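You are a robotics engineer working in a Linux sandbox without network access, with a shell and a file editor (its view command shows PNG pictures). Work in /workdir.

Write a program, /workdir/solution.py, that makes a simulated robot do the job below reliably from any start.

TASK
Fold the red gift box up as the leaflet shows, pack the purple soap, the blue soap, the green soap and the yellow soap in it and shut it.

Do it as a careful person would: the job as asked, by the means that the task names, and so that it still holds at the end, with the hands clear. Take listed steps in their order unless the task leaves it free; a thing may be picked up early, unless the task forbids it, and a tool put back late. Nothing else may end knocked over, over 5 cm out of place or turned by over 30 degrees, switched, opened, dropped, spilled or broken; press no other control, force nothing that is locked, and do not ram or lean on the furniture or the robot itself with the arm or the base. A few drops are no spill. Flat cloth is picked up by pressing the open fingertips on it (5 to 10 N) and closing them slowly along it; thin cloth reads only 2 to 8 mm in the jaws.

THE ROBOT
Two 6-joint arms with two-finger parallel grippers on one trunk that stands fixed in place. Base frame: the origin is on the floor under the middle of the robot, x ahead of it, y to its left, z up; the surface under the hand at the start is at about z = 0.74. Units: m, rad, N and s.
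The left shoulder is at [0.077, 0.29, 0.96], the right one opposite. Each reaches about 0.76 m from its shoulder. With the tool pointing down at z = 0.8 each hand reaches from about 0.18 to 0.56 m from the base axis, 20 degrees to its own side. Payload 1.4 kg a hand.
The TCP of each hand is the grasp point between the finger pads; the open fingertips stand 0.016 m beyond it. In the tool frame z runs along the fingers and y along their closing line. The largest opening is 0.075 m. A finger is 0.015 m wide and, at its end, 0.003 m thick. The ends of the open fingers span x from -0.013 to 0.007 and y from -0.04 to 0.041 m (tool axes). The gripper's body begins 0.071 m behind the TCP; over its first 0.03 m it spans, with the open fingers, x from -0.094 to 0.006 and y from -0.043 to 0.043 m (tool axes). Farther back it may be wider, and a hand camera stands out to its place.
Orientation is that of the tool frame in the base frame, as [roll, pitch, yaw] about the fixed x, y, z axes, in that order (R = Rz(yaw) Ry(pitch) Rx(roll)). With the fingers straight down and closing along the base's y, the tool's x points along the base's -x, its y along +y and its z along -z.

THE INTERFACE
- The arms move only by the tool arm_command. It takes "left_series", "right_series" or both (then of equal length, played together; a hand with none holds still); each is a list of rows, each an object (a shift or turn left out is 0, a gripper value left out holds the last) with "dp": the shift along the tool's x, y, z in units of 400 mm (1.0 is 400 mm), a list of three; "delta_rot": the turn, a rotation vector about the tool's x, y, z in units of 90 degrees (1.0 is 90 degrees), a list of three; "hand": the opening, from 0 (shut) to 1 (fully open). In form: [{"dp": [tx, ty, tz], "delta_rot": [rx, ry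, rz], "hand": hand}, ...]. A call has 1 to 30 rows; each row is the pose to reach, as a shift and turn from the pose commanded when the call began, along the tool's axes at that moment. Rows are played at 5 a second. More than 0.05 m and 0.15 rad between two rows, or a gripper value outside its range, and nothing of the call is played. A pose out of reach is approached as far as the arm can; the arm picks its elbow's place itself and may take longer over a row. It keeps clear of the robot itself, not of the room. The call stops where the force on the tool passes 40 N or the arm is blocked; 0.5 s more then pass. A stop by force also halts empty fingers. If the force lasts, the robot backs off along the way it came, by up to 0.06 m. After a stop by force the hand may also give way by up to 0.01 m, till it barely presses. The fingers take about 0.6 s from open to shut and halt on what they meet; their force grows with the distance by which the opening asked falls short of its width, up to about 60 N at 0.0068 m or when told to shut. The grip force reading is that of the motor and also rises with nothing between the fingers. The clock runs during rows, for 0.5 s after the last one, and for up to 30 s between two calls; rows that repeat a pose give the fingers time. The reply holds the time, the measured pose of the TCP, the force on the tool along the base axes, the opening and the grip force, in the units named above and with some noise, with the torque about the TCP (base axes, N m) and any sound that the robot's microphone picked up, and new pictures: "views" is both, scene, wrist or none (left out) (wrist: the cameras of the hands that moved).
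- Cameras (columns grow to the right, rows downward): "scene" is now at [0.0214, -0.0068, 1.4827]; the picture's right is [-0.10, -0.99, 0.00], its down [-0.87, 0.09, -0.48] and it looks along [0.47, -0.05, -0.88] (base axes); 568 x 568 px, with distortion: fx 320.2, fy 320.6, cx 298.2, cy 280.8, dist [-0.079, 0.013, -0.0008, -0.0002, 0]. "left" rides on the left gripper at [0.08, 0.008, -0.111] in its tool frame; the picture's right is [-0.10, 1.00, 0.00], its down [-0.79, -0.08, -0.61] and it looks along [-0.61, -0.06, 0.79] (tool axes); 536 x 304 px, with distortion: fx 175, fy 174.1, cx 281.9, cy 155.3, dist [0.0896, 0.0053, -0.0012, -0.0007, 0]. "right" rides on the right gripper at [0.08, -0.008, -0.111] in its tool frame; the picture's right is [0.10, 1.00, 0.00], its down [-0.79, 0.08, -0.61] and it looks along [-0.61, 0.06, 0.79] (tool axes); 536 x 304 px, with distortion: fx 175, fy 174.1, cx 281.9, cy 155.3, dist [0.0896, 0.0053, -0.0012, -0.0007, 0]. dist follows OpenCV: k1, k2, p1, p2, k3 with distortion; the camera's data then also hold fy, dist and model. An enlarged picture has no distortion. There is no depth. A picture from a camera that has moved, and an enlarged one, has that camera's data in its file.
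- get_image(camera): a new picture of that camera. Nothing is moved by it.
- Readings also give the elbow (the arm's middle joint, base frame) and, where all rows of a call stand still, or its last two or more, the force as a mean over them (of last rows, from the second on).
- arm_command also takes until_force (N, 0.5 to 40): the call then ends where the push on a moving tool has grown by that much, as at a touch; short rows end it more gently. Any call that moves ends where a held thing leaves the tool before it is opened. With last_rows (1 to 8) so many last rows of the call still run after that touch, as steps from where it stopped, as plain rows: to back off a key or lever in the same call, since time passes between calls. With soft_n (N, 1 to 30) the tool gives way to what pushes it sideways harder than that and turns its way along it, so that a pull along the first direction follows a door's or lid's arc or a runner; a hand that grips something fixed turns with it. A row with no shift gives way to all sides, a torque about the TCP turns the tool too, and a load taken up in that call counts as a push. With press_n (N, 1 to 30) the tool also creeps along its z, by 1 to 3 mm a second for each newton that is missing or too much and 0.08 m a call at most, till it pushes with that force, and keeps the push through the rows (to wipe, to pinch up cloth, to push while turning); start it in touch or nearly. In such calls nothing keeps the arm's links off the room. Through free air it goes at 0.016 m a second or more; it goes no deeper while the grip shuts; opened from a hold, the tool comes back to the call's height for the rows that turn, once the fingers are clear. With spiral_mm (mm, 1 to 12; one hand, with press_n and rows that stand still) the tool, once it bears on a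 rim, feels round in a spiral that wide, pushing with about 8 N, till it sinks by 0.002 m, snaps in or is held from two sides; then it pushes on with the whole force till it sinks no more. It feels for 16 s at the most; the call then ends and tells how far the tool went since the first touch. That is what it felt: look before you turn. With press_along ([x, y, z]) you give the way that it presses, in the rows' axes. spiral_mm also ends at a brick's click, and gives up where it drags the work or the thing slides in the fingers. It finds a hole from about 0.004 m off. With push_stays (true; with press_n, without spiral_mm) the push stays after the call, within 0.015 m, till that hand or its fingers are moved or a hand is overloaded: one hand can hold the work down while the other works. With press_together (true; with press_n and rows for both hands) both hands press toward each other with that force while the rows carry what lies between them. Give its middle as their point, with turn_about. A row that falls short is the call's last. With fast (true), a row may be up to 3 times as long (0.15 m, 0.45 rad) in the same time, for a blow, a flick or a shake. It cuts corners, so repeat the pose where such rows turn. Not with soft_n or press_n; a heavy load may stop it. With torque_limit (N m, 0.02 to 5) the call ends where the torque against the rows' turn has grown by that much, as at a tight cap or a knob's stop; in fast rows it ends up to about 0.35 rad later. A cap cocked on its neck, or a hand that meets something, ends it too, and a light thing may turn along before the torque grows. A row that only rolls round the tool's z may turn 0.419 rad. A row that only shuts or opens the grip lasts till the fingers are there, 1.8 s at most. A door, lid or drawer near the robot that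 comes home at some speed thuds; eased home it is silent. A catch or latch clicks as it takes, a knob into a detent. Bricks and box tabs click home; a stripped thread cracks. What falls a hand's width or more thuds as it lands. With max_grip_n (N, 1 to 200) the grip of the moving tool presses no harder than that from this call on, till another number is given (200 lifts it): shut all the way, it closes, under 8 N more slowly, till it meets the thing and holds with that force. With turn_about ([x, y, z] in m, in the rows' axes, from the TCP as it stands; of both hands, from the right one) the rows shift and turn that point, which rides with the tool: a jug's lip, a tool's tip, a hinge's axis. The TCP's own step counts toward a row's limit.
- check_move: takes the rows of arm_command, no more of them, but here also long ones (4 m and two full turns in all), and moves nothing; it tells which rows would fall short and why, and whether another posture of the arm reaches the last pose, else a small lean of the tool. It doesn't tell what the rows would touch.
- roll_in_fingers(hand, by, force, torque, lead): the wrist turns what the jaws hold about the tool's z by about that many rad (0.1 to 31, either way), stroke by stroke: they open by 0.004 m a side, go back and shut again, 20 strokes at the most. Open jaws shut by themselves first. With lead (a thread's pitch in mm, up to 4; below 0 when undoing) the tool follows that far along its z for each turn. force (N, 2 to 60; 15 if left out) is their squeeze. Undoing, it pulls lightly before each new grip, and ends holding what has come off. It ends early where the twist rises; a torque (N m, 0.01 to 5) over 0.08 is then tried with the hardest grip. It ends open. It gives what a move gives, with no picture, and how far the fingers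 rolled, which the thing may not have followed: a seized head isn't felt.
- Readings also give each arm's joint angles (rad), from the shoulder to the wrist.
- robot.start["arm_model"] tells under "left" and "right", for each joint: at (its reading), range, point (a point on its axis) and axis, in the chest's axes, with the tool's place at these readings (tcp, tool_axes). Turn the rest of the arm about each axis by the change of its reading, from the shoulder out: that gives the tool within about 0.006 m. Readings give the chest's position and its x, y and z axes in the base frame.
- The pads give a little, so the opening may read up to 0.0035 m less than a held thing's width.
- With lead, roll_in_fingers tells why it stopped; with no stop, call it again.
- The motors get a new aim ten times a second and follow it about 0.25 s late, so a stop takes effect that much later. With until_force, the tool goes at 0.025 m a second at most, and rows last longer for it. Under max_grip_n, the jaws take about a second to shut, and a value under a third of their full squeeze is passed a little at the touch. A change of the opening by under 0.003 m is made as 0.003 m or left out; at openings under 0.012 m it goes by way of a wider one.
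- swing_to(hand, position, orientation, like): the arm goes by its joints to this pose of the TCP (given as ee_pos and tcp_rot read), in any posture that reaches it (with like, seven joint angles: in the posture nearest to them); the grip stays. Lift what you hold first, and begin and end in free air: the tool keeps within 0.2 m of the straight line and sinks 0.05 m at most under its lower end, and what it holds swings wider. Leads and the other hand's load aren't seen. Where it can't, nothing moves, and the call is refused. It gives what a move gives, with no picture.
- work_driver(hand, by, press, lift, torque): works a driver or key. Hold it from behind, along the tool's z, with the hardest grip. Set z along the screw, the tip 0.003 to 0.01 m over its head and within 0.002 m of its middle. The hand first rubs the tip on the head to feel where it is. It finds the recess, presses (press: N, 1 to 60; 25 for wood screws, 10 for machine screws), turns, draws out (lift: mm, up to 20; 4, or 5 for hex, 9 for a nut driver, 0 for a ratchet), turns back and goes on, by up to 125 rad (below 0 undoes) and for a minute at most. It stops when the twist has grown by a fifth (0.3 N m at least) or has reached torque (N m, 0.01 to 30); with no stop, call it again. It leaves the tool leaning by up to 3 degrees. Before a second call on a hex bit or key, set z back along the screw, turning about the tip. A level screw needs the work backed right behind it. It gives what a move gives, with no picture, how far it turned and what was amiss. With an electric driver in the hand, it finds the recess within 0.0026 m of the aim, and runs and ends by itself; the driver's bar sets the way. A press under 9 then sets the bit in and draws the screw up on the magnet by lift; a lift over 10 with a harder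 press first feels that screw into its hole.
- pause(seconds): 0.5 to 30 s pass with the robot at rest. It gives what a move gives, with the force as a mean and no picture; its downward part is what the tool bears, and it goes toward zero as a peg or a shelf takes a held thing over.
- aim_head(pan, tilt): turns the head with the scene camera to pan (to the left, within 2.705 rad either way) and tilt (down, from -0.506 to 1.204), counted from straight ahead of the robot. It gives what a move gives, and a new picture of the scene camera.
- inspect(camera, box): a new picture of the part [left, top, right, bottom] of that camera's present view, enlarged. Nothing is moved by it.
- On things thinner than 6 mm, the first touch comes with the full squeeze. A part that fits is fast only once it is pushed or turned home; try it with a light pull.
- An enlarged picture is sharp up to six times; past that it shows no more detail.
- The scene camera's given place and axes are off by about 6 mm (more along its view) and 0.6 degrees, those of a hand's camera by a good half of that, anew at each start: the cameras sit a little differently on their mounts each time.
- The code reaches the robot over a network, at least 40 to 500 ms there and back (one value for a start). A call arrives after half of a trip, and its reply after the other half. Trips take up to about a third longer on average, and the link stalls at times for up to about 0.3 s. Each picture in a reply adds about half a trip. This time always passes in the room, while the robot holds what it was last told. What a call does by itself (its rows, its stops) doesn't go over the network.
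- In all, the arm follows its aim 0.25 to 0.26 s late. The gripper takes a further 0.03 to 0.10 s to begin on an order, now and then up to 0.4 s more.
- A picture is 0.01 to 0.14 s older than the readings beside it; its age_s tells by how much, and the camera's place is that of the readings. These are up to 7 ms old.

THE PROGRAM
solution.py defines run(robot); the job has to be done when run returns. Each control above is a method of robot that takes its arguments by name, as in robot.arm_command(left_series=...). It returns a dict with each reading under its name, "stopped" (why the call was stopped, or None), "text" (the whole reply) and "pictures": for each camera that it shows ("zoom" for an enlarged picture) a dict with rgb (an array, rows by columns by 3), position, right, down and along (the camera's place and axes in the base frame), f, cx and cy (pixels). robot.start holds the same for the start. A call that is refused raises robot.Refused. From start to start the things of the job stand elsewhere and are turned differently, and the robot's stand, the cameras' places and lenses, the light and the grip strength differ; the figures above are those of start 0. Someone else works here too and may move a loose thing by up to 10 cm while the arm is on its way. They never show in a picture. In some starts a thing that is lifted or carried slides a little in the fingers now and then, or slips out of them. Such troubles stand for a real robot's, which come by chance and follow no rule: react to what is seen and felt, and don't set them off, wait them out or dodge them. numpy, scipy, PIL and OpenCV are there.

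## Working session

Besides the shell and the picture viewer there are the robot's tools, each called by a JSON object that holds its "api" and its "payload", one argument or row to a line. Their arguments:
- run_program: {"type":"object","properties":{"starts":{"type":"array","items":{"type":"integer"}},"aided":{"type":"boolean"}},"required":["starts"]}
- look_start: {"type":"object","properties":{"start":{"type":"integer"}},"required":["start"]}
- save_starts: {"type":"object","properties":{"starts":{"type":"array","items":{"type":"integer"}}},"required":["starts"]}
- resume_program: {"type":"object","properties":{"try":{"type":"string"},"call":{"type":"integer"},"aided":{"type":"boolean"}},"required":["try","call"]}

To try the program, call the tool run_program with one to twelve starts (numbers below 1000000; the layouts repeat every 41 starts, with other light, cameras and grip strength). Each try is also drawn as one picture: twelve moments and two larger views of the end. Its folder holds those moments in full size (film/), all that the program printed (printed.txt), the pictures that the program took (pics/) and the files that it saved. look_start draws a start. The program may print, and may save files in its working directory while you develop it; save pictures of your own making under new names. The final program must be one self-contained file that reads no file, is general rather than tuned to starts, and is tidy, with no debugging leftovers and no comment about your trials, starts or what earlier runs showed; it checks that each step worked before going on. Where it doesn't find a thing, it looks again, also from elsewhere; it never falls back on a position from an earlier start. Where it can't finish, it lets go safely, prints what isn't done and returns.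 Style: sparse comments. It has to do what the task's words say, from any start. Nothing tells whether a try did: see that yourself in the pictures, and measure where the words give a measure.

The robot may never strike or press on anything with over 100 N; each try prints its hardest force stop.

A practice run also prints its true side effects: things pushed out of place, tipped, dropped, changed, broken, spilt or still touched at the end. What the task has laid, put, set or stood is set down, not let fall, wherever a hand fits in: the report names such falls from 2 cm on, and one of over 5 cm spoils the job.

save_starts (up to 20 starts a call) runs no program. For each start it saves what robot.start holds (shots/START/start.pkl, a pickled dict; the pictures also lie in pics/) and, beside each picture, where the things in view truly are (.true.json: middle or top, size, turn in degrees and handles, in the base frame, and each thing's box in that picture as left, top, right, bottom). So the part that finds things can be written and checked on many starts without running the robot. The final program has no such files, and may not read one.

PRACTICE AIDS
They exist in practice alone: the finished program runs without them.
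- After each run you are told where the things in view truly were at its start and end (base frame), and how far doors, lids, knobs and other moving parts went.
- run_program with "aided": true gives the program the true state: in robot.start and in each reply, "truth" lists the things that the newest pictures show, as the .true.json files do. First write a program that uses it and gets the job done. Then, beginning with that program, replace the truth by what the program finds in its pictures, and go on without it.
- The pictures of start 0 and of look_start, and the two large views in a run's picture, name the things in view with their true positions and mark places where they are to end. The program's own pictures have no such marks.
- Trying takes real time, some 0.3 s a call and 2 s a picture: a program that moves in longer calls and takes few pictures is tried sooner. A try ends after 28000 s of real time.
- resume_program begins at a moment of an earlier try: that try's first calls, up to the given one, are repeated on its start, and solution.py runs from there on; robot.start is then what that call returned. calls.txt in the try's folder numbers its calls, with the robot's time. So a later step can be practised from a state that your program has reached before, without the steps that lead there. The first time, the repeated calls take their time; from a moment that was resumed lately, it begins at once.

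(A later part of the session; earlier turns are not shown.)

```bash
cd /workdir && cat src/h_strokes.py
```

```text
# Strokes are laid out for a box at HOME, each for many ways of holding the hand at once.
LEVEL, EVERY_WAY = EX + EY, EX + EY + UP


class Path:
    def __init__(self, liking, line=0):
        self.liking, self.line = liking, line + 0 * liking
        self.poses, self.loads, self.openings, self.boxes = [], [], [], []
        self.marks, self.steered, self.grips = {}, {}, {}

    def add(self, T, opening, box, force=(0, 0, 0), at=None, mark=None, times=1, steer=None, grip=None):
        """A pose, with the force that the hand is to exert there at the given point.
        Along the axes given by steer, the force is then adjusted till the hand is there."""
        tip = T[:, :3, 3]
        force = force + 0 * tip
        if grip:
            self.grips[len(self.poses)] = grip
        self.poses += [T] * times
        self.loads += [np.c_[force, np.cross((tip if at is None else at) - tip, force)]] * times
        self.openings += [opening] * times
        self.boxes += [box] * times
        if mark:
            self.marks[len(self.poses)] = mark
        if steer is not None:
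            self.steered[len(self.poses)] = steer

    def row_of(self, wanted):
        return next((row for row, mark in self.marks.items() if mark == wanted), None)

    def stack(self):
        self.poses, self.loads = np.stack(self.poses, 1), np.stack(self.loads, 1)
        self.openings = np.array(self.openings)
        return self

    def finish(self, moving, most, rng, allowed=True):
        """Drops the ways in which the hand would run into the table or the box."""
        self.stack()
        self.spare = np.where(allowed, 99.0, -1.0) + 0 * self.liking
        for i in spaced(len(self.boxes), 12):
            left = self.spare > 0
            P = hand_spheres(self.poses[left, i], self.openings[i])
            spare = off_things(P, [TOP] + self.boxes[i].blocks(moving), True) / MM
            self.spare[left] = np.minimum(self.spare[left], spare * 3)
        keep = rng.permutation(np.flatnonzero(self.spare > 0))[:most]
        for name in ("poses", "loads", "spare", "liking", "line"):
            setattr(self, name, getattr(self, name)[keep])
        self.keys = key_steps(self.poses[:20], self.loads[:20]) if len(keep) else []
        return self


def spaced(n, most):
    return np.unique(np.linspace(0, n - 1, most).round().astype(int))


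def key_steps(poses, loads):
    """The few steps that differ most from each other."""
    look = np.concatenate([poses[..., :3, 3], poses[..., :3, 2] * 0.2, poses[..., :3, 0] * 0.1, loads[..., :3] * 0.003], -1)
    unlike = np.linalg.norm(look[:, :, None] - look[:, None], axis=-1).mean(0)
    keys = list(np.unravel_index(np.argmax(unlike), unlike.shape))
    while len(keys) < 6 and unlike[keys].min(0).max() > 0.025:
        keys.append(np.argmax(unlike[keys].min(0)))
    return keys


class Job:
    """What one hand does to some panels while the other holds the box, and how they should stand after it."""

    def __init__(self, work, helper, moving, after):
        self.work, self.helper, self.moving, self.after = work, helper, moving, after
        latch = work.row_of("latch")
        self.keys = np.unique([*work.keys, *helper.keys, *((latch, latch + 1) if latch else ())]).astype(int)
        self.corners = np.concatenate([work.boxes[i].corners() for i in spaced(len(work.boxes), 8)])


def leaning(rng, count, most):
    way, yaw = rng.uniform(0, 2 * np.pi, (2, count))
    lean = most * DEG * np.sqrt(rng.uniform(0, 1, count))
    return frame(np.c_[np.sin(lean) * np.cos(way), np.sin(lean) * np.sin(way), -np.cos(lean)],
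                 np.c_[np.cos(yaw), np.sin(yaw), 0 * yaw])


def lean_of(R):
    return np.arccos(np.clip(-R[..., 2, 2], -1, 1)) / DEG


def astride(out, lean, tilt, flip):
    """A hand whose jaws close across a crease: its axes, the way to its outer finger, the way down its pads
    and the offset from the lowest corner of the fingertips to their middle."""
    lean = (lean + 0 * tilt)[:, None] * DEG
    down, across = -(UP * np.cos(lean) + out * np.sin(lean)), out * np.cos(lean) - UP * np.sin(lean)
    R = frame(down, flip[:, None] * np.cross(UP, out)) @ turn(tilt[:, None] * DEG * EY)
    return R, across, down, -down * 0.007 * np.abs(np.sin(tilt * DEG))[:, None]


def finger_edges():
    up = np.arange(0, 67, 3.0)
    thick = np.interp(up, [0, 15, 30, 48, 66], [3, 6, 12, 20, 27])
    straight, slanted = 7 + up / 33, -7 - np.interp(up, [0, 15, 30, 66], [0, 14, 29, 62])
    return MM * np.concatenate([np.c_[x, y * thick, -up] for x, y in ((straight, 0), (straight, 1), (slanted, 0), (slanted, 0.8))])


ONE_FINGER = finger_edges()
SHUT_FINGERS = np.r_[ONE_FINGER, ONE_FINGER * [1, -1, 1]]


def against(box, name, T, points):
    """Brings the hand along the panel's normal until it touches the outer face. Returns poses and contacts."""
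    F, (middle, half) = box.frames[name], EXTENT[name]
    local = inv(F) @ T
    P = points @ np.swapaxes(local[:, :3, :3], 1, 2) + local[:, None, :3, 3]
    height = np.where((np.abs(P[..., :2] - middle[:2, 3]) < half[:2]).all(-1), P[..., 2], P[..., 2] - 0.03)
    contact = P[np.arange(len(P)), np.argmax(height, 1)]
    depth = contact[:, 2:] + HALF_CARD
    return shifted(T, -depth * F[:3, 2]), apply(F, contact - depth * UP)


def resting(points, R):
    """Poses in which the lowest corner of the shut fingertips just touches these points."""
    return pose(points + UP * (np.abs(R[:, 2, :2]) @ [0.007, 0.003])[:, None], R)


def pin(work, low, high, press, rng, across=EX):
    """Shut fingertips that hold the card on the table against the other hand's push.
    At a latch, they go to the top of the front wall in between."""
    latch, count = work.row_of("latch"), len(work.boxes)
    R = leaning(rng, 8000 if latch else 1600, 55)
    spot = np.c_[rng.uniform(low, high, (len(R), 2)) * MM, np.full(len(R), TABLE + 2 * HALF_CARD)]
    T = resting(spot, R)
    path = Path(-lean_of(R) / 20, spot @ across)
    felt = work.row_of("table") or min(work.steered)
    end = -np.sign(R[:, :1, 2]) * rng.uniform(0.05, 0.082, (len(R), 1))
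    for i, (box, push) in enumerate(zip(work.boxes, work.loads[..., :3].sum(0) / max(1, len(work.loads)) * LEVEL)):
        if latch and i in (latch, latch + 1):
            height, force = (51.5, 22) if i == latch else (74, 0)
            path.add(resting(box.point(0, -84, height) + end * EX, R), 0, box, -force * UP)
            continue
        first, last = (0, count) if not latch else (0, latch) if i < latch else (latch + 2, count)
        early = min(i - first, 1.7 * (last - 1 - i))
        height, force = np.interp(early, [0, 1, 2, 3], [0.04, 0.012, 0.003, 0]), np.interp(early, [2, 3, 5], [0, 5, press])
        force = min(force, np.interp(i, [felt - 1, felt + 2], [6, press]))
        path.add(shifted(T, height * UP), 0, box, -force * UP - push * max(0, 1 - 6 / (np.linalg.norm(push) + 1e-6)))
    if not latch:
        return path.finish((), 450, rng)
    crosswise, slope = np.abs(R[:, 1, 0]), -R[:, 2, 0] * np.sign(R[:, 1, 0])
    path.liking += 6 * (crosswise - 1) - 8 * np.abs(slope)
    return path.finish((), 900, rng, (crosswise > 0.45) & (-0.2 < slope) & (slope < 0.4))


TILTS = (-40, -30, -20, -10, 0, 10, 20, 30, 40)


def seat(path, T, opening, box, out, at, squeeze, feels):
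    """Brings the outer fingertip down beside a panel, feels for the table, and slides it against the edge."""
    outside = shifted(T, 0.007 * out)
    path.add(shifted(outside, 0.04 * UP + 0.008 * out), opening, box, times=1 if path.poses else 3)
    path.add(shifted(outside, 0.012 * UP + 0.002 * out), opening, box)
    path.add(shifted(outside, 0.005 * UP), opening, box, steer=EVERY_WAY)
    for force in feels:
        path.add(outside, opening, box, -force * UP, at, "table", 2)
    for down, inward in ((5, 0.5), (4, 1), (3, 1.1)):
        path.add(T, opening, box, -down * UP * bool(feels) - inward * squeeze * out, at)


def prise(path, box, names, edge_on_panel, out, tilt, flip):
    """A flat panel is too stiff for friction alone. So the inner fingertip bears on the card beside it,
    the jaws squeeze its edge, and the hand rolls it up."""
    edge = apply(box.but(dict.fromkeys(names, 0)).frames[names[-1]], edge_on_panel)
    shares, goal, heel = ([1], 27, 0.018) if len(names) == 1 else ([0, 0.57, 0.43], 57, 0.023)
    span = edge_on_panel[0, 0] + heel
    heel = edge - span * out + 2 * HALF_CARD * UP

    def held(outer, lean, opening):
        R, across, _, rise = astride(out, lean, tilt, flip)
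        return pose(outer - across * opening / 2 + rise, R)

    def row(T, opening, X, on_heel, on_edge, **more):
        down = on_heel + on_edge
        path.add(T, opening, X, -down * UP - 9 * out, heel + (edge - heel) * on_edge / down, **more)

    seat(path, held(edge, 7, span), span, box, out, edge, 8, (4, 13))
    row(held(edge, 4.8, span), span, box, 3, 4)
    row(held(edge, 2.6, span), span, box, 7, 4, mark="press")
    row(held(edge, 2.6, span), span, box, 17, 3, mark="press")
    row(held(edge, 2.6, span), span - 0.012, box, 17, 3, mark="press", times=10, grip=18)
    for angle in (0.5, 3, *range(7, goal + 1, 5)):
        X = box.but(zip(names, angle * np.array(shares)))
        outer = apply(X.frames[names[-1]], edge_on_panel)
        line = (outer - heel)[0]
        T = held(outer, -np.arctan2(line[2], line @ out) / DEG, np.linalg.norm(line))
        row(T, span - 0.012 - 0.008 * (angle > 32), X, 19, -min(6, angle / 2.5) * shares[-1] ** 0.5,
            mark="press" if angle in (12, 32) else None)
    T = held(edge + UP * 0.02 + 0.004 * out, -8, span + 0.006)
    path.add(T, span + 0.007, X, times=2, grip=200)
    path.add(shifted(T, 0.015 * UP + 0.004 * out), span + 0.007, box)


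def lever(box, names, length, angles, moment, leans, alongs, rng, finish):
    """The outer pad, pressed against a panel's free edge, lifts it by friction and folds it over."""
    name, out = names[-1], np.cross(box.frames[names[0]][:3, 1], UP)
    flip, which, tilt, along = every((1, -1), range(len(leans)), TILTS, alongs)
    first, last = np.array(leans, float)[which.astype(int)].T
    edge_on_panel = MM * np.c_[length + 0 * along, along, -1.5 + 0 * along]
    line = apply(box.frames[name], edge_on_panel) @ np.cross(UP, out)
    path = Path(-np.abs(first - 12) / 6 - np.abs(tilt) / 14 - np.abs(along - np.mean(alongs)) / 40, line)
    if apply(box.frames[name], edge_on_panel[0])[2] < TABLE + 0.007:
        prise(path, box, names, edge_on_panel, out, tilt, flip)
    start, top = sum(angles[0]), max(sum(angles[-1]), 100)
    squeeze, steps = np.interp(start, [0, 7, 40], [9, 7, 2]), []
    for state in angles:
        X, angle = box.but(zip(names, state)), sum(state)
        F = X.frames[name]
        R, across, down, rise = astride(out, first + (last - first) * max(0, angle - 60) / (top - 60), tilt, flip)
        opening = np.interp(angle, [30, 80], [0.05, 0.03])
        edge = apply(F, edge_on_panel)
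        if not steps:
            below = min(0.014, edge[0, 2] - TABLE)
        depth = np.interp(angle - start, [25, 60], [below, 0.012]) if start > 3 else below
        on_edge = (across @ F[:3, 0] > 0)[:, None]
        tip = edge + depth * np.where(on_edge, down, -F[:3, 0])
        at = np.where(on_edge, edge, tip)
        push = moment(angle) / ((at - F[:3, 3]) @ F[:3, :1]) * min(1, (angle - start) / (14 + 0.5 * start))
        force = push * F[:3, 2] - np.interp(angle - start, [20, 60], [squeeze, 1 if start > 3 else 6]) * F[:3, 0]
        steps.append((pose(tip - across * opening / 2 + rise, R), opening, X, force, at))
    T, opening, X, _, at = steps[0]
    seat(path, T, opening, X, out, at, squeeze, (4, 13) if start < 3 else (5,) if below < 0.014 else ())
    for down in (2, 0.6):
        path.add(T, opening, X, -down * UP - 1.1 * squeeze * out, at)
    check = start < 30
    for state, step in zip(angles[1:], steps[1:]):
        if check and sum(state) >= start + 21:
            path.add(*step, "held", steer=UP)
            check = False
        elif sum(state) > start + 30 and start > 3:
            path.add(*step, "deepest" if state is angles[-1] else None, steer=EVERY_WAY)
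        else:
            path.add(*step)
    for T, opening, X, _, _ in steps[::-1][:finish]:
        path.add(T, opening, X)
    path.add(shifted(T, 0.025 * UP + 0.008 * out), opening, X)
    path.add(shifted(T, 0.045 * UP + 0.012 * out), opening, X, times=3)
    return path.finish(names, 250, rng)


def rising(start, goal):
    start = start if start >= 9 else 7
    early = [start + a for a in (0, 2, 5, 9, 15, 21, 28, 35) if start + a < goal and (start < 30 or a % 15 == 0)]
    return [(a,) for a in early + [a for a in (55, 70, 85, 100, 114, 127, 138, 148, 162) if early[-1] + 5 < a < goal - 5] + [goal]]


LEANS = (15, 0), (8, 0), (8, -10)


def fold_side(box, name, rng):
    def moment(angle):
        return np.interp(angle, [25, 60, 130, 138, 146, 155], [0.26, 0.13, 0.2, 0.36, 0.55, 0.62])

    work = lever(box, [name], 48.2, rising(box.angles[name], 157), moment, LEANS, (-35, 0, 35), rng, 7)
    after = {name: 86, "front ear" + name[-1]: -32, "back ear" + name[-1]: -32}
    return Job(work, pin(work, (-40, -55), (40, 55), 17, rng, box.frames[name][:3, 1]), [name], after)


def fold_wing(box, name, rng):
    def moment(angle):
        return np.interp(angle, [25, 60, 160, 172], [0.22, 0.12, 0.2, 0.35])

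    alongs = np.sign(FLAT[name][1, 1]) * np.array([-8, 14, 36])
    work = lever(box, [name], 40, rising(box.angles[name], 172), moment, LEANS, alongs, rng, 7)
    return Job(work, pin(work, (-45, 190), (45, 275), 17, rng, box.frames[name][:3, 1]), [name], {name: 96})


def fold_flap(box, name, rng):
    def moment(angle):
        return np.interp(angle, [25, 60], [0.22, 0.12])

    work = lever(box, [name], 38.8, rising(box.angles[name], 122), moment, LEANS, (-30, 0, 30), rng, 4)
    return Job(work, pin(work, (-50, 145), (50, 240), 17, rng, -EX), [name], {name: 68})


def raise_front(box, name, rng):
    names = ["front", "rim", "inner"]
    now = np.array([box.angles[n] for n in names])
    way = np.array([(0, 0, 0), (1, 1, 1), (2, 2, 2), (4, 4, 4), (8, 8, 7), (12, 13, 10), (18, 20, 12), (27, 26, 12),
                    (42, 30, 11), (57, 32, 10), (72, 32, 10), (84, 32, 10)])
    way = list(way + np.linspace(1, 0, len(way))[:, None] * (now if now @ [2, 1, 1] > 9 else [0, 7, 4]))
    work = lever(box, names, 44.6, way, lambda angle: 0.12, ((15, 0), (8, 0), (8, -15)), (-18, 0, 18), rng, 4)
    return Job(work, pin(work, (-42, -10), (42, 70), 17, rng), names, {"front": 38, "rim": 25, "inner": 5})


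def roll_front(box, name, rng):
    """The inner finger rolls the wall's top over the ears; then both fingers take the double wall."""
    names = ["front", "rim", "inner"]
    flip, lean, tilt, along = every((1, -1), (-8, 0, 10), TILTS, (-46, -23, 0, 23, 46))
    path = Path(-np.abs(lean) / 8 - np.abs(tilt) / 16)
    now = np.array([box.angles[n] for n in names])
    # Three angles, how far from its crease the inner wall is touched, the opening and the push.
    way = [(0, 0, 0, 34, 60, 0), ((now[0] + 88) / 2, 0, 0, 34, 60, 1), (89, 20, 14, 34, 60, 2), (90, 30, 32, 33, 60, 3),
           (90, 38, 48, 32, 60, 4), (90, 44, 64, 32, 55, 4.5), (90, 49, 80, 32, 48, 4.5), (90, 53, 98, 34, 35, 4)]
    for *state, reach, opening, push in way:
        state = np.maximum(state, now)
        X, opening = box.but(zip(names, state)), opening * MM
        F = X.frames["inner"]
        R, across, _, rise = astride(-EY, lean * np.interp(sum(state[1:]), [90, 140], [1, 0]), tilt, flip)
        T = pose(apply(F, MM * np.c_[reach + 0 * along, along, 0 * along]) + across * opening / 2 + rise, R)
        inward = np.c_[np.ones(len(R)), -np.sign(dot(R[..., 1], across)), np.ones(len(R))]
        T, at = against(X, "inner", T, (ONE_FINGER + EY * opening / 2) * inward[:, None])
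        if not path.poses:
            path.add(shifted(T, 0.04 * UP - 0.02 * EY), opening, X, times=3)
            path.add(shifted(T, -0.008 * EY - 0.012 * F[:3, 2]), opening, X, times=2, steer=EVERY_WAY)
        path.add(T, opening, X, push * F[:3, 2], at)
    X = box.but(zip(names, (90, 90, 90)))
    for opening, height, times, grip in ((27, 17, 2, None), (20, 15, 2, None), (14, 15, 2, None), (0, 15, 7, 8)):
        T = pose(X.point(0, max(opening, 9.6) / 2 - 88, height) + along[:, None] * MM * F[:3, 1] + rise, R)
        path.add(T, opening * MM, X, times=times, grip=grip)
    path.add(T, 0, X, -3 * UP, mark="latch", times=5)
    path.add(T, 0, X, -3 * UP, times=7)
    path.add(T, 0.034, X, times=3, grip=200)
    for height in (0.02, 0.045, 0.065, 0.065, 0.065):
        path.add(shifted(T, height * UP), 0.034, X)
    work = path.finish(names + ["front ear+", "front ear-"], 250, rng)
    helper = pin(work, (-65, 10), (65, 70), 17, rng, 0 * EX)
    return Job(work, helper, names, {"front": 89.4, "rim": 80, "inner": 100, "front ear+": 90, "front ear-": 90,
                                     "side+": 89, "side-": 89})


def sweep(box, name, middle, swing):
    """The steps of shut fingers round an ear, and for which ways of holding them the touch is sure.
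    Until the sides are locked, it has to be low down."""
    front = name.startswith("front")
    goal, height = (145, -0.01) if front else (176, 0.004)
    start, steps, sure = box.angles[name], [], True
    fingers = SHUT_FINGERS[SHUT_FINGERS[:, 2] > -0.046]
    for share in np.linspace(0, 1, 15):
        angle = start + (goal - start) * share
        X = box.but({name: angle})
        F, R = X.frames[name], turn(swing * (share - 0.5)) @ middle
        # The part of the fingers that leads, well under the ear's top, is set well within its end.
        P = fingers @ np.swapaxes(R, 1, 2)
        lead = np.where(P[..., 2] < 0.014 - height, P @ F[:3, 2], -1)
        weight = np.exp((lead - lead.max(1, keepdims=True)) / 0.003)
        radius = 0.039 - (weight * (P @ F[:3, 0])).sum(1) / weight.sum(1)
        T, at = against(X, name, pose(apply(F, radius[:, None] * EX + height * np.sign(F[2, 1]) * EY), R), fingers)
        sure &= ((at - T[:, :3, 3]) @ F[:3, 2] < lead.max(1) + 0.0045) & ((at - F[:3, 3]) @ F[:3, 0] > 0.024)
        sure &= (at[:, 2] < TABLE + 0.03) | (not front) | (angle > 50)
        push = np.interp(angle, [130, 175], [1.8, 3.4]) * min(1, (angle - start) / 20)
        steps.append((T, 0, X, push * F[:3, 2], at))
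    return steps, sure


def fold_ear(box, name, rng):
    front, ways = name.startswith("front"), []
    for batch in range(14 if front else 3):
        middle = leaning(rng, 2500, 50)
        swing = rng.normal(0, [0.2, 0.2, 0.7], (len(middle), 3)) * (rng.uniform(size=(len(middle), 1)) < 0.7)
        sure = sweep(box, name, middle, swing)[1]
        ways.append((middle[sure], swing[sure]))
    middle, swing = map(np.concatenate, zip(*ways))
    steps = sweep(box, name, middle, swing)[0]
    path = Path(-np.linalg.norm(swing, axis=1) - lean_of(middle) / 25 - (steps[-1][4][:, 2] - TABLE) * 70 * front)
    outside = shifted(steps[0][0], -0.009 * box.frames[name][:3, 2])
    for up in (0.05, 0.03, 0.012, 0.004, 0):
        path.add(shifted(outside, up * UP), 0, box, steer=None if up else EVERY_WAY)
    for i, step in enumerate(steps):
        path.add(*step, "deepest" if step is steps[-1] else None, steer=LEVEL if i > 6 and i % 2 == 0 else None)
    for (T, _, X, _, _), up in zip(steps[-2::-1], (0, 0, 0, 0.005, 0.02, 0.05)):
        path.add(shifted(T, up * UP), 0, X, times=3 if up == 0.05 else 1)
    work = path.finish([name], 250, rng)
    return Job(work, pin(work, (-65, -60), (65, 60), 12, rng, 0 * EX), [name], {name: 77 if front else 96})


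def raise_lid(box, name, rng):
    """The outer pad lifts the lid by its flap and swings it up."""
    flip, first, tilt, along = every((1, -1), (32, 24), TILTS, (-30, 0, 30))
    path = Path((first - 32) / 4 - np.abs(tilt) / 14 - np.abs(along) / 30, -along * MM)
    back, lid = box.angles["back"], box.angles["lid"]
    start, steps = back + lid, []
    for gain in [g for g in (0, 4, 10, 18, 27, 36, 46, 57, 68, 79, 90, 100, 108) if g == 0 or start + g <= 112]:
        X = box.but({"back": back + 0.1 * gain, "lid": lid + 0.9 * gain})
        F, angle = X.frames["lid"], start + gain
        R, across, down, rise = astride(EY, first + np.interp(angle, [60, 110], [0, -6]), tilt, flip)
        edge = apply(F, MM * np.c_[164.5 + 0 * along, along, -1.5 + 0 * along])
        depth = max(np.interp(angle, [30, 68], [-0.006, 0.025]), min(0.02, 0.2 * np.sin(start * DEG) - 0.006))
        on_edge = (across @ F[:3, 0] > 0)[:, None]
        tip = edge + depth * np.where(on_edge, down, -F[:3, 0])
        force = 1.2 * min(1, gain / 14) * F[:3, 2] - np.interp(angle, [30, 60], [5, 0]) * F[:3, 0]
        steps.append((pose(tip - across * 0.036 + rise, R), 0.072, X, force, np.where(on_edge, edge, tip)))
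        if gain == 0:
            slide = down
    T, opening, X, force, at = steps[0]
    for up in (0.055, 0.03, 0.012, 0.004, 0):
        path.add(shifted(T, 0.01 * EY - up * slide), opening, X, steer=None if up else EVERY_WAY)
    for share in (0.2, 0.6, 1):
        path.add(T, opening, X, share * force, at)
    for step in steps[1:]:
        path.add(*step)
    for T, opening, X, _, _ in [s for s in steps[::-1] if s[2].angles["back"] + s[2].angles["lid"] > 42]:
        path.add(T, opening, X)
    path.add(shifted(T, 0.025 * EY + 0.02 * UP), opening, X)
    path.add(shifted(T, 0.035 * EY + 0.06 * UP), opening, X, times=2)
    work = path.finish(["lid", "flap"], 250, rng)
    return Job(work, pin(work, (-50, -55), (50, 40), 14, rng, -EX), ["lid", "flap"], {"lid": 43, "back": 3})


def wedge(box, lean, tilt, along, flip):
    """Shut fingers whose tips have got under the back wall's top edge, and where they touch it."""
    R, across, _, rise = astride(EY, lean, tilt, flip)
    edge = apply(box.frames["back"], MM * np.c_[48 + 0 * along, along, -1.5 + 0 * along])
    depth = min(0.008, edge[0, 2] - TABLE - 0.0055)
    return pose(edge - depth * (EY + UP) + across * 0.003 + rise, R), edge


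def raise_back(box, name, rng):
    """Shut fingers wedge under the raised lid and push the back wall up by its top edge."""
    flip, lean, tilt, along = every((1, -1), (56, 50), TILTS, (-40, -20, 0, 20, 40))
    path = Path((lean - 56) / 3 - np.abs(tilt) / 14 - np.abs(along) / 30, -along * MM)
    start, steps = box.angles["back"], []
    for gain in [g for g in (0, 3, 6, 10, 15, 22, 30, 39, 48, 56, 62) if g == 0 or start + g <= 66]:
        back = start + gain
        X = box.but({"back": back, "lid": max(74 - back, box.angles["lid"])})
        T, at = wedge(X, lean, tilt, along, flip)
        push = np.interp(gain, [0, 10], [0.3, 1]) * np.interp(back, [25, 40, 60], [8, 5, 4])
        slope = np.interp(back, [5, 10, 16, 35, 60], [-15, 12, 38, 36, 15]) * DEG
        steps.append((T, 0, X, push * (UP * np.sin(slope) - EY * np.cos(slope)), at))
    T, _, X, _, _ = steps[0]
    clear = np.interp(start + box.angles["lid"], [25, 35, 43, 60], [0.2, 0.14, 0.1, 0.06])
    if start < 25:
        T = resting(T[:, :3, 3] * LEVEL + TABLE * UP, T[:, :3, :3])
    path.add(shifted(T, clear * EY + 0.02 * UP), 0, box, times=2)
    path.add(shifted(T, 0.045 * EY + 0.01 * UP), 0, X)
    path.add(shifted(T, 0.025 * EY + 0.004 * UP), 0, X, steer=EVERY_WAY)
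    if start < 25:
        path.add(shifted(T, 0.02 * EY), 0, X, -4 * UP, mark="table", times=2)
    path.add(shifted(T, 0.018 * EY), 0, X)
    path.add(shifted(T, 0.008 * EY), 0, X)
    for step in steps:
        path.add(*step, "deepest" if step is steps[-1] else None, steer=EVERY_WAY if step is steps[-1] else None)
    for T, _, X, _, _ in [s for s in steps[::-1] if s[2].angles["back"] > 25] or steps:
        path.add(T, 0, X)
    for out, up in ((0.02, 0), (0.045, 0.01), (0.07, 0.03), (0.07, 0.03)):
        path.add(shifted(T, out * EY + up * UP), 0, X)
    work = path.finish(["lid", "back"], 250, rng)
    return Job(work, pin(work, (-55, -25), (55, 35), 17, rng, -EX), ["back", "lid"], {"back": 29})


def shut_lid(box, name, rng):
    """One hand stands the back wall up by its top edge and slides on up the lid, bearing it down.
    The other backs the front wall and then pushes the flap in behind it."""
    names = ["back", "lid", "flap"]
    flip, first, last, tilt, along = every((1, -1), (56, 48), (12, 26, 40), TILTS, (-20, 0, 20))
    work = Path((first - 56) / 4 - np.abs(last - 26) / 14 - np.abs(tilt) / 14 - np.abs(along) / 15)
    back, lid = min(box.angles["back"], 60), min(box.angles["lid"], 50)
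    side = MM * np.c_[0 * along, along, 0 * along]

    def bear(back, lid, at, push, pull=0.0, away=0, flap=box.angles["flap"], **more):
        """The fingertips so far up the lid, pushing against it and pulling along it."""
        X = box.but({"back": back, "lid": lid, "flap": flap})
        F, lean = X.frames["lid"], first + (last - first) * np.clip((at - 15) / 75, 0, 1)
        R = astride(EY, lean, tilt, flip)[0]
        touch = apply(F, side + [at * MM, 0, -HALF_CARD])
        ends = SHUT_FINGERS[SHUT_FINGERS[:, 2] == 0] @ np.swapaxes(R, 1, 2)
        T = pose(touch - (ends @ F[:3, 2]).max(1)[:, None] * F[:3, 2] + away, R)
        work.add(T, 0, X, push * F[:3, 2] + pull * F[:3, 0], touch, **more)

    clear = np.interp(back + lid, [35, 43, 60], [0.14, 0.1, 0.07])
    for away in (clear * EY + 0.015 * UP, 0.04 * EY + 0.005 * UP, 0.012 * EY):
        bear(back, lid, 3, 0, away=away)
    work.steered[3] = EVERY_WAY
    for share, at in ((0, 3), (0.2, 3), (0.4, 3), (0.6, 3), (0.78, 4), (0.92, 6), (1, 9)):
        bear(back + (90 - back) * share, lid + 4 * share, at, 1 + 3.2 * share ** 0.5, share)
    # A crease that has been bent before gives sooner.
    soft = np.clip((lid - 15) / 28, 0, 1)
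    for at, early, late in ((15, 0.4, 0.08), (22, 0.55, 0.13), (30, 0.7, 0.2), (40, 0.82, 0.28), (52, 0.92, 0.4),
                            (66, 0.97, 0.6), (82, 1, 0.8), (100, 1, 1)):
        push = min(4.5, (150 - 50 * soft) / at + 0.5)
        bear(90, lid + (69 - lid) * (late + (early - late) * soft), at, push, 0.6 * push)
    bear(90, 69, 100, 1.3, 1, mark="deepest", steer=EVERY_WAY)
    backing = len(work.poses)
    for push, flap in ((1.3, 60), (1.3, 60), (1.3, 60), (1.3, 60), (1.3, 60), (1.8, 80), (2.6, 100), (3, 110), (3, 110)):
        bear(90, 69, 100, push, push / 2, flap=flap)
    for lid, push in ((73, 5), (77, 6), (81, 6), (84, 6), (84, 5), (84, 4), (84, 4), (88, 5), (91, 7), (91, 9), (91, 9)):
        bear(90, lid, 100, push, 0.3 * push, flap=186 - lid)
    for away in (0, 0.01 * UP, 0.02 * EY + 0.05 * UP):
        bear(90, 90, 100, 0, away=away, flap=90)

    horn = leaning(rng, 8000, 48)
    P = SHUT_FINGERS @ np.swapaxes(horn, 1, 2)
    P -= P[..., 2].min(1)[:, None, None] * UP
    lead = [np.where(np.abs(P[..., 2] - z) < 0.004, P[..., 1], -1).max(1) for z in (0.003, 0.02, 0.038)]
    horn = horn[np.all([(-0.25 < slope) & (slope < 0) for slope in np.diff(lead, axis=0) / 0.0175], 0)]
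    stop = turn([25 * DEG, 0, 0]) @ horn
    helper = Path(-np.abs(np.arcsin(horn[:, 0, 2])) * 4)

    def guide(R, y, z, push=0.0, above=0):
        P = SHUT_FINGERS[SHUT_FINGERS[:, 2] == 0] @ np.swapaxes(R, 1, 2)
        tip = box.point(0, y, z) - np.c_[np.zeros(len(R)), P[..., 1].max(1), P[..., 2].min(1)]
        helper.add(pose(tip, R), 0, work.boxes[len(helper.poses)], push * EY, tip + above * MM * UP)

    for y, z in ((-115, 50), (-100, 34), (-90, 32)):
        guide(stop, y, z)
    while len(helper.poses) < backing:
        guide(stop, -88.5, 32, max(0, -0.7 * work.loads[len(helper.poses)][0, 1] - 0.5))
    guide(stop, -105, 36)
    guide(stop, -120, 58)
    for y, push in ((-122, 0), (-108, 0), (-95, 0), (-84, 1.5), (-72, 3.5), (-64, 5), (-64, 5)):
        guide(horn, y, 57, push, 15)
    for y, push in ((-67, 5), (-70, 5), (-73, 5), (-75, 3), (-85, 0), (-105, 0)):
        guide(horn, y, 57, push, 5)
    while len(helper.poses) < len(work.poses):
        guide(horn, -120, 70)
    return Job(work.finish(names, 250, rng), helper.finish(["flap", "lid"], 350, rng), names,
               {"back": 87.5, "lid": 94, "flap": 86})


STAGES = [(fold_side, ("side+", "side-")), (fold_ear, ("front ear+", "front ear-")), (raise_front, ("front",)),
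          (roll_front, ("inner",)), (fold_ear, ("back ear+", "back ear-")), (fold_wing, ("wing+", "wing-")),
          (fold_flap, ("flap",)), (raise_lid, ("lid",)), (raise_back, ("back",)), (shut_lid, ("shut",))]
```

```bash
cd /workdir && cat src/i_plan.py src/g_rig.py src/j_eyes.py
```

```text
AMPLE, GOOD = 15, 5
BULK = np.r_[N_FINGERS - 4, N_FINGERS + np.array([1, 7, 9, 10]), N_HAND + np.array([0, 2, 4, 6])]


def loads_at(place, loads):
    return np.concatenate([loads[..., :3] @ place[:3, :3].T, loads[..., 3:] @ place[:3, :3].T], -1)


def in_reach(rig, hand, path, place, steps):
    """The ways of a path that the hand can reach: their numbers, merits, postures and postures to ask for."""
    arm = rig.arm[hand]
    poses = place @ path.poses[:, steps]
    q = arm.solve(poses)
    off_edge = np.where(poses[..., 2, 3] < TABLE + 0.012, rig.room.depth(poses[..., :3, 3]) / MM - 8, 99)
    merit = np.minimum(path.spare, np.minimum(leeway(arm.asked(q)), off_edge).min(1))
    ways = np.flatnonzero(merit > 0)
    q = q[ways]
    asked = q + give(hand, q, loads_at(place, path.loads[ways][:, steps]))
    strain = np.linalg.norm((arm.at(asked) - poses[ways])[..., :3, 3], axis=-1)
    # A tightly folded arm reads its force badly.
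    unfolded = np.where(path.loads[ways][:, steps, 2] < -10, (2.7 - q[..., 2]) * 25, 99)
    ease = np.minimum.reduce([leeway(arm.asked(asked)), (0.095 - strain) * 500, unfolded])
    return ways, np.minimum(merit[ways], ease.min(1)), q, asked


def in_the_clear(rig, hand, path, place, steps, most, soaps, moving=()):
    """The best of those ways, rated also for what the arm might run into, with their spheres."""
    ways, merit, q, asked = in_reach(rig, hand, path, place, steps)
    wrist = links(hand, q)[0] @ np.r_[WRIST, 1]
    near = np.minimum(distances(wrist[..., :3], rig.room.fixtures + ROBOT_BLOCKS).min(1) / MM - 40, merit)
    best = np.argsort(-np.minimum(near, AMPLE) - 0.3 * path.liking[ways])[:most]
    best = best[near[best] > 0]
    ways, merit = ways[best], merit[best]
    true, asked = (spheres(hand, p[best], path.openings[steps]) for p in (q, asked))
    spare = np.minimum.reduce([rig.room.off_fixtures(true), off_itself(true), off_itself(asked) + 0.003])
    if soaps:
        spare = np.minimum(spare, 2 * off_things(true, soaps, False))
    for i, step in enumerate(steps):
        arm = true[:, i, N_HAND:] - place[:3, 3]
        blocks = [TOP] + path.boxes[step].blocks(moving)
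        spare[:, i] = np.minimum(spare[:, i], (distances(arm @ place[:3, :3], blocks) - LINK_RADII - 0.008).min(-1))
    merit = np.minimum(merit, spare.min(1) / MM)
    return tuple(v[merit > 0] for v in (ways, merit, true, asked))


def box_fits(room, corners, place):
    """Millimetres between the box and the fixtures, or by which it is safely on the table."""
    clear = distances(apply(place, corners), room.fixtures + ROBOT_BLOCKS[1:]).min() / MM
    return min(clear, room.depth(place[:3, 3]) / MM - 75)


def best_pair(liking, merit, arms, i, j, rounds):
    """Of the pairs of ways i and j, the best once the room between the arms is counted in."""
    (true_a, asked_a), (true_b, asked_b) = arms
    merit = np.minimum(merit, apart(asked_a[:, :, BULK][i], RADII[BULK], asked_b[:, :, BULK][j], RADII[BULK]).min(1) / MM - 11)
    order = np.argsort(-(merit + liking))
    order, best = order[merit[order] > 0], (-9, 0)
    for k in np.array_split(order[:20 * rounds], rounds):
        if not len(k) or merit[k[0]] + liking[k[0]] < best[0] + 1:
            break
        for P, Q, margin in ((true_a, true_b, 8), (asked_a, asked_b, 5)):
            merit[k] = np.minimum(merit[k], apart(P[i[k]], RADII, Q[j[k]], RADII).min(1) / MM - margin)
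        best = max(best, max(zip(np.where(merit[k] > 0, merit[k] + liking[k], -9), k)))
    return best


def best_way(rig, job, place, soaps=(), thorough=False):
    """Score, working hand, and the numbers of its way and of the helper's."""
    best = (-9, None, 0, 0)
    limit = min(AMPLE, box_fits(rig.room, job.corners, place))
    steps = np.union1d(spaced(len(job.work.boxes), 24), job.keys) if thorough else job.keys
    care = 3 if thorough else 1
    for hand in SIDE if limit > 0 else ():
        a, merit_a, *arm_a = in_the_clear(rig, hand, job.work, place, steps, 30 * care, soaps, job.moving)
        if not len(a) or (np.minimum(merit_a, limit) + job.work.liking[a]).max() < best[0]:
            continue
        b, merit_b, *arm_b = in_the_clear(rig, OTHER[hand], job.helper, place, steps, 80 * care, soaps)
        i, j = np.nonzero(np.abs(job.work.line[a, None] - job.helper.line[b]) < 0.025)
        liking = job.work.liking[a[i]] + job.helper.liking[b[j]]
        merit = np.minimum(np.minimum(merit_a[i], merit_b[j]), limit)
        keep = np.argsort(-(merit + liking))[:900 * care]
        i, j = i[keep], j[keep]
        score, k = best_pair(liking[keep], merit[keep], (arm_a, arm_b), i, j, 4 * care ** 2)
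        if score > best[0]:
            best = (score, hand, a[i[k]], b[j[k]])
    return best


def places_around(room, box, turnable):
    """Places for the box on a grid over the table, and what it costs to get there."""
    start = apply(inv(room.edge), box.T[:3, 3])
    square = np.arctan2(-room.edge[1, 0], -room.edge[0, 0])
    square += np.pi * (abs(wrap(box.yaw - square)) > np.pi / 2)
    yaws = square + np.arange(-45, 46, 11.25) * DEG if turnable else [box.yaw]
    depth, along, yaw = every(np.arange(0.095, 0.31, 0.025), start[1] + np.arange(-8, 9) * 0.045, yaws)
    places = pose(apply(room.edge, np.c_[depth, along, 0 * depth]) * [1, 1, 0], turn(yaw[:, None] * UP))
    cost = np.hypot(depth - start[0], along - start[1]) / 0.06 + np.abs(wrap(yaw - box.yaw)) / 0.5
    near = np.linalg.norm(places[:, :2, 3] - [0.25, 0], axis=1) < 0.48
    return places[near], cost[near]


def find_place(rig, jobs, box, soaps=(), allowed=None):
    """The place that suits the next job, and as many as can be of those after it."""
    places, cost = places_around(rig.room, box, can_turn(box))
    value = np.full(len(places), -99.0)
    for k in np.argsort(cost):
        if cost[k] > 10 + 3 * min(len(jobs) - 1, 3) - value.max():
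            break
        if allowed and not allowed(places[k]):
            continue
        score = best_way(rig, jobs[0], places[k], soaps)[0]
        value[k] = min(score, 10) - cost[k] - 20 * (score < 0)
        for job in jobs[1:4] if score > 4 and value[k] + 9 > value.max() else ():
            if best_way(rig, job, places[k], soaps)[0] < GOOD + 1:
                break
            value[k] += 3
    best = (-99, None)
    for k in np.argsort(-value)[:12]:
        if value[k] < max(best[0], -25):
            break
        quick, sure = (min(best_way(rig, jobs[0], places[k], soaps, thorough)[0], 10) for thorough in (False, True))
        if sure > 0 and value[k] + sure - quick > best[0]:
            best = (value[k] + sure - quick, places[k])
    return best[1]


def can_turn(box):
    return any(55 < box.angles[name] < 110 for name in ("side+", "side-"))
class Rig:
    """Moves the hands to true poses and keeps them clear of the room."""

    def __init__(self, robot):
        self.robot, self.reply = robot, robot.start
        self.arm = {hand: Arm(hand, robot.start) for hand in SIDE}
        self.asked = {hand: self.arm[hand].read(robot.start) for hand in SIDE}
        self.opening = {hand: robot.start[hand + "_opening"] for hand in SIDE}
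        self.trim = {hand: np.zeros(3) for hand in SIDE}
        self.room, self.box, self.clicks, self.halted = Room(), None, 0, set()
        self.white = {camera: white_of(picture) for camera, picture in robot.start["pictures"].items()}
        self.scene, self.skew, self.last_look = None, np.eye(4), None
        self.rng = np.random.default_rng(0)

    def call(self, name, **arguments):
        reply = getattr(self.robot, name)(**arguments)
        if "left_ee_pos" in reply:
            self.reply = reply
        self.clicks += reply["text"].count("click")
        return reply

    def inside(self):
        return [name for name, T in self.room.soaps.items() if in_tray(self.box, T)]

    def note(self, box):
        """Notes how the box stands now; the soaps in it have gone along."""
        for name in self.inside():
            self.room.soaps[name] = box.T @ inv(self.box.T) @ self.room.soaps[name]
        self.box = box

    def where(self, hand):
        """A load bends the joints further than their readings show."""
        arm = self.arm[hand]
        read = arm.read(self.reply)
        bent = joints(hand, self.asked[hand]) - joints(hand, read)
        return arm.at(arm.solve(arm.true(read)) - UNSEEN_GIVE * bent)

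    def aim(self, hand):
        return shifted(self.arm[hand].true(self.asked[hand]), -self.trim[hand])

    def posture(self, hand):
        return self.arm[hand].solve(self.where(hand))

    def width(self, hand):
        return self.reply[hand + "_opening"]

    def body(self, hand):
        return spheres(hand, self.posture(hand), self.width(hand))

    def balls(self):
        return np.concatenate([np.c_[self.body(hand), RADII] for hand in SIDE])

    def loaded(self, hand, T, force, torque=(0, 0, 0)):
        """The pose to ask for so that the soft arm, standing at T, exerts this force and torque."""
        q = self.arm[hand].solve(T)
        return self.arm[hand].at(q + give(hand, q, np.concatenate(np.broadcast_arrays(force, torque), -1)))

    def force_for(self, hand, T, shift):
        """The change of force that moves the fingertips so far."""
        return np.linalg.solve((self.loaded(hand, T, 0.1 * np.eye(3)) - self.loaded(hand, T, 0 * UP))[:, :3, 3], 0.1 * shift)

    def rows(self, hand, steps):
        start, out = self.asked[hand] @ inv(TIP), []
        for T, opening in steps:
            step = inv(start) @ T @ inv(TIP)
            out.append({"dp": (step[:3, 3] / 0.4).tolist(), "delta_rot": (rotvec(step) / (np.pi / 2)).tolist(),
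                        "hand": float(np.clip(opening / JAWS, 0, 1))})
        return out

    def play(self, paths, **options):
        """Plays lists of poses, or of (pose, opening), for one hand or both. Tells whether all went through."""
        steps = {hand: [(self.asked[hand], self.opening[hand])] for hand in paths}
        for row in zip(*paths.values()):
            goals = {hand: item if isinstance(item, tuple) else (item, steps[hand][-1][1])
                     for hand, item in zip(paths, row)}
            ways = {hand: gap(steps[hand][-1][0], self.arm[hand].order(shifted(T, self.trim[hand])))
                    for hand, (T, _) in goals.items()}
            n = int(max(max(np.linalg.norm(d[:3]) / 0.046, np.linalg.norm(d[3:]) / 0.145) for d in ways.values())) + 1
            for hand, d in ways.items():
                steps[hand] += [(nudged(steps[hand][-1][0], d * (i + 1) / n), goals[hand][1]) for i in range(n)]
        first, tries = 1, 0
        while first < max(map(len, steps.values())):
            part = {hand: steps[hand][first:first + 30] for hand in paths}
            leads = {hand: between(self.asked[hand], part[hand][0][0], 0.047, 0.147) for hand in paths}
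            extra = max(map(len, leads.values())) - 1
            for hand in paths:
                lead = [leads[hand][min(i, len(leads[hand]) - 1)] for i in range(extra)]
                part[hand] = ([(T, part[hand][0][1]) for T in lead] + part[hand])[:30]
            reply = self.call("arm_command", **{h + "_series": self.rows(h, part[h]) for h in paths}, **options)
            cut = reply["stopped"] or "out of reach" in reply["text"] or "now the measured" in reply["text"]
            for hand in paths:
                self.asked[hand], self.opening[hand] = part[hand][-1]
                if cut:
                    self.asked[hand] = self.arm[hand].read(reply)
                    self.halted.add(hand)
            slip = re.search(r"row (\d+) [^\n]*held thing left", reply["text"])
            if slip and tries < 4:
                first, tries = first + max(0, int(slip[1]) - 1 - extra), tries + 1
            elif cut:
                return False
            else:
                first += 30 - extra
        return True

    def move(self, hand, T, opening=None, step=0.04, rest=0, **options):
        opening = self.opening[hand] if opening is None else opening
        path = between(self.aim(hand), T, step, min(step * 5, 0.14)) + [T] * rest
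        return self.play({hand: [(T, opening) for T in path]}, **options)

    def merit(self, hand, poses, opening, box=None, alone=False, without=(), touching=False):
        """Millimetres of room to spare for each pose."""
        q = self.arm[hand].solve(poses)
        merit = leeway(self.arm[hand].asked(q))
        able = merit > 0
        if not able.any():
            return merit
        others = [] if alone else [self.body(OTHER[hand])]
        spare = self.room.clearance(spheres(hand, q[able], opening), box or self.box, others, without, touching)
        merit[able] = np.minimum(merit[able], spare / MM)
        return merit

    def travel(self, hand, T, opening=None):
        """Goes to T by a clear way, and notes how far the arm sags there."""
        opening = self.opening[hand] if opening is None else opening
        arm, other = self.arm[hand], self.body(OTHER[hand])
        if hand in self.halted:
            # After a stop, only a reading in free air tells what the arm is now told.
            self.asked[hand], self.trim[hand] = arm.read(self.reply), np.zeros(3)
            self.halted.remove(hand)
        widest = max(opening, self.width(hand))
        start, goal = arm.solve(self.aim(hand)), arm.solve(T)

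        def spare(q):
            P = spheres(hand, q, widest)
            ahead = dot(P[:, N_HAND + 2] - P[:, -1], unit(P[:, -1] - [0.06, 0.3 * SIDE[hand], 0.96]))
            return np.minimum(self.room.clearance(P, self.box, [other]), ahead - 0.06)

        for margin in (0.02, 0.008, 0.0):
            way = find_way(start, goal, spare, margin, self.rng)
            if way:
                break
        else:
            raise Failed(f"there is no clear way for the {hand} hand")
        self.trim[hand] *= UP
        arrived = self.play({hand: [(pose, opening) for pose in poses_along(arm, way, 0.045)]})
        if arrived:
            self.trim[hand] = np.clip(self.trim[hand] + (T - self.where(hand))[:3, 3], -0.012, 0.012) * UP
        return arrived

    def stand_aside(self, *hands):
        """Takes the hands where they hide least of the work from the head's camera."""
        sights = np.concatenate([self.box.corners()] + [np.tile(T[:3, 3], (5, 1)) for T in self.room.soaps.values()])
        for hand in hands or sorted(SIDE, key=lambda hand: -self.where(hand)[2, 3]):
            way, reach, z = every(np.arange(-10, 100, 15) * DEG, (0.16, 0.22, 0.28), (0.95, 1.02, 1.09))
            out = np.c_[np.cos(way), SIDE[hand] * np.sin(way), 0 * way]
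            poses = pose([0.06, 0.3 * SIDE[hand], 0] + out * reach[:, None] + UP * z[:, None], frame(-UP, -out))
            q = self.arm[hand].solve(poses)
            hides = [hidden(self.scene.T[:3, 3], sights, np.c_[P, RADII + 0.03]).mean() for P in spheres(hand, q, JAWS)]
            merit = self.merit(hand, poses, JAWS)
            value = np.minimum(merit, 15) - 200 * (merit < 2) - 100 * np.array(hides) - 9 * (np.abs(way) < 0.3)
            best = np.argmax(value - 4 * np.abs(q - self.posture(hand)).max(1))
            if np.abs(q[best] - self.posture(hand)).max() > 0.1:
                self.travel(hand, poses[best])

    def back_off(self, *hands):
        """Lets go and lifts the hands straight up from wherever they have got to."""
        for hand in hands:
            T = self.where(hand)
            opening = min(JAWS, self.width(hand) + 0.012) if self.width(hand) > 0.002 else 0
            self.play({hand: [(T, opening)] * 3 + [shifted(backed(T, d), 2 * d * UP) for d in (0.005, 0.012, 0.02)]},
                      max_grip_n=200)
def view_of(rig, camera, picture=None):
    picture = picture or rig.call("get_image", camera=camera)["pictures"][camera]
    T = rig.arm[camera].camera(rig.arm[camera].read(rig.reply)) if camera in SIDE else camera_pose(picture) @ rig.skew
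    return View(picture, T, rig.white[camera], rig.balls()).cover(*rig.room.leaflet)


def close_view(rig, P):
    """An enlarged picture of these points from the head's camera."""
    pixels = rig.scene.project(P)
    low, high = pixels.min(0), pixels.max(0)
    half = np.clip((high - low).max() / 2 + 18, 48, rig.scene.size.min() / 2)
    middle = np.clip((low + high) / 2, half, rig.scene.size - half)
    reply = rig.call("inspect", camera="scene", box=np.r_[middle - half, middle + half].astype(int).tolist())
    return view_of(rig, "scene", reply["pictures"]["zoom"])


def survey(rig):
    """Finds the blank, the table and the leaflet, and sets the head's camera right by the blank."""
    for hand in SIDE:
        for way in (rig.posture(hand)[0], -1.4):
            rig.travel(hand, rig.arm[hand].at([way, -0.45, 1.8, 1.42, np.pi / 2, 0]))
    pan, tilt = rig.robot.start["head pan, tilt"]
    for swing in (0, 0.45, -0.45, 0.9, -0.9):
        if swing:
            rig.call("aim_head", pan=pan + swing, tilt=tilt)
        rig.scene = view_of(rig, "scene")
        match = red_in(rig.scene)
        box = fit_box(match, search_box(rig.scene, Box(HOME), np.arange(72) * 5 * DEG), {}, (8, 4, 2, 1))
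        if match.misfit(match.drawings(box)) < 0.3:
            break
    else:
        raise Failed("the red gift box is not to be seen")
    view = close_view(rig, box.corners())
    rig.skew = inv(view.T) @ fit_camera(view, box, 0.008, 0.01, (4, 2, 1, 1))[0]
    rig.box, rig.scene.T, room = box, rig.scene.T @ rig.skew, rig.room
    foot = find_leaflet(rig.scene, box, room, find_table(rig.scene, box, room))
    room.leaflet = [leaflet_block(foot, 0.02)]
    room.fixtures = [leaflet_block(foot, 0.2), (room.edge @ pose([room.deep + 0.1, 0, 0]), np.array([0.1, 2, 2]))]


def see_box(rig, earlier=()):
    """Looks where the box is now, and how the panels stand whose earlier angles are given."""
    for attempt in range(3):
        rig.stand_aside()
        before = rig.box
        framed = np.r_[before.corners(), before.but(earlier).corners()]
        view = close_view(rig, framed)
        rig.last_look = framed, view.red + 1 - view.free
        box, misfit = find_box(view.cover(*rig.room.soap_blocks()), before, earlier)
        rig.note(box if misfit <= 0.45 else search_box(view_of(rig, "scene"), before, np.arange(72) * 5 * DEG))
        if misfit <= 0.45 and np.abs(gap(before.T, rig.box.T)[:2]).max() < 0.025:
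            return
    if misfit > 0.45:
        raise Failed("the box is not to be seen as it should stand")


def box_still_there(rig):
    """Whether no red shows where the last look at the box found none."""
    framed, red = rig.last_look
    new = (close_view(rig, framed).red > 0.8) & (cv2.dilate(np.float32(red), np.ones((5, 5))) < 0.3)
    return cv2.morphologyEx(np.uint8(new), cv2.MORPH_OPEN, np.ones((3, 3))).sum() < 150


def views_of_soaps(rig, missing):
    """Views that may show the missing soaps: where they were last, the whole table, and then from the hands."""
    room = rig.room
    if room.soaps:
        yield close_view(rig, np.concatenate([block_points(T, SOAP) for T in room.soaps.values()]))
    unseen = PLAN[::8, ::8].reshape(-1, 3)
    unseen = unseen[(room.depth(unseen) > 0) & (distances(unseen, room.fixtures) > 0.02)]
    for hand in (None, "left", "right", "left", "right"):
        if hand:
            spots = np.array([room.soaps[name][:3, 3] for name in missing if name in room.soaps] or unseen)
            poses, share = looks_at(rig, hand, spots, [0.35, 0, TABLE + 0.17], [0.25, 0.5, 0.06])
            if not len(poses) or not rig.travel(hand, poses[np.argmax(share + rig.rng.uniform(0, 0.2, len(share)))], JAWS):
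                continue
            yield view_of(rig, hand)
            rig.stand_aside(hand)
        view = view_of(rig, "scene")
        spots = [T[:3, 3] for T, _ in (find_soap(view, name, rig.box, room) for name in missing) if T is not None]
        if spots:
            yield close_view(rig, np.concatenate([block_points(pose(p), SOAP) for p in spots]))


def see_soaps(rig):
    missing, best = set(HUES), {}
    for count, view in enumerate(views_of_soaps(rig, missing)):
        for name in sorted(missing):
            T, misfit = find_soap(view, name, rig.box, rig.room)
            if misfit < best.get(name, np.inf):
                rig.room.soaps[name], best[name] = T, misfit
            if best.get(name, np.inf) < 0.12 + 0.3 * count:
                missing.remove(name)
        if not missing:
            break
    if missing - set(best):
        raise Failed(f"the {min(missing - set(best))} soap is not to be seen")


def look(rig, earlier=()):
    see_box(rig, earlier)
    if not rig.inside() or rig.box.angles["back"] + rig.box.angles["lid"] < 85:
        see_soaps(rig)


def soap_offset(rig, name, hand):
    """The small move that takes the soap from where it was seen to where the hand's camera has it; or None."""
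    T, view = rig.room.soaps[name], view_of(rig, hand)
    if view.at(view.toward(T[:3, 3], rig.box).free, block_points(T, SOAP / 2, 4)[None]).mean() < 0.4:
        return np.eye(4)
    seen, misfit = find_soap(view, name, rig.box, rig.room, T[:3, 3])
    if seen is None or np.linalg.norm(gap(T, seen)[:2]) > 0.022:
        return None
    d = gap(T, seen)
    return slid(T, [*d[:2], wrap(d[5], np.pi)]) @ inv(T) if misfit < 0.12 else np.eye(4)


def looks_at(rig, hand, P, middle, spread):
    """Free poses of a hand over the table, and the share of these points that its camera takes in from each."""
    arm, view = rig.arm[hand], view_of(rig, hand)
    poses = pose(middle + rig.rng.uniform(-1, 1, (2500, 3)) * spread, leaning(rig.rng, 2500, 50))
    poses = poses[rig.merit(hand, poses, JAWS) > 20]
    pixels = np.array([view.project(P, T @ arm.mount) for T in poses]).reshape(len(poses), len(P), 2)
    return poses, (view.inside(pixels) & ~((pixels[..., 1] > 130) & (np.abs(pixels[..., 0] - 280) < 140))).mean(1)


def viewpoints(rig, hand, count):
    """Postures as unlike each other as can be from which the hand's camera sees much of the blank."""
    poses, share = looks_at(rig, hand, rim_of(rig.box), rig.box.point(0, 0, 120), [0.16, 0.2, 0.05])
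    poses = poses[share > min(0.45, 0.7 * share.max())]
    Q = rig.arm[hand].solve(poses)
    chosen = [np.argmin(np.abs(Q - rig.posture(hand)).max(1))]
    while len(chosen) < count:
        chosen.append(np.argmax(np.linalg.norm((Q[:, None] - Q[chosen]) * [2, 2, 1, 1, 1, 0.6], axis=-1).min(1)))
    tour = chosen[:1]
    while len(tour) < len(set(chosen)):
        tour.append(min(set(chosen) - set(tour), key=lambda k: np.abs(Q[k] - Q[tour[-1]]).max()))
    return poses[tour]


def calibrate(rig, hand):
    """Learns an arm's errors from how its camera sees the blank."""
    arm = rig.arm[hand]
    for attempt in range(3):
        arm.views, arm.errors = [], 0 * arm.errors
        for T in viewpoints(rig, hand, 10):
            rig.travel(hand, T, JAWS)
            view = view_of(rig, hand).cover(*rig.room.soap_blocks())
            seen, doubt = fit_camera(view, rig.box, 0.015, 0.06, (16, 16, 8, 8, 4, 2))
            if doubt < 0.002:
                arm.learn(arm.read(rig.reply), seen)
        rig.stand_aside(hand)
        if not box_still_there(rig):
            look(rig)
        elif len(arm.views) > 4:
            return
    raise Failed(f"the {hand} hand's camera does not show the blank well")
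```

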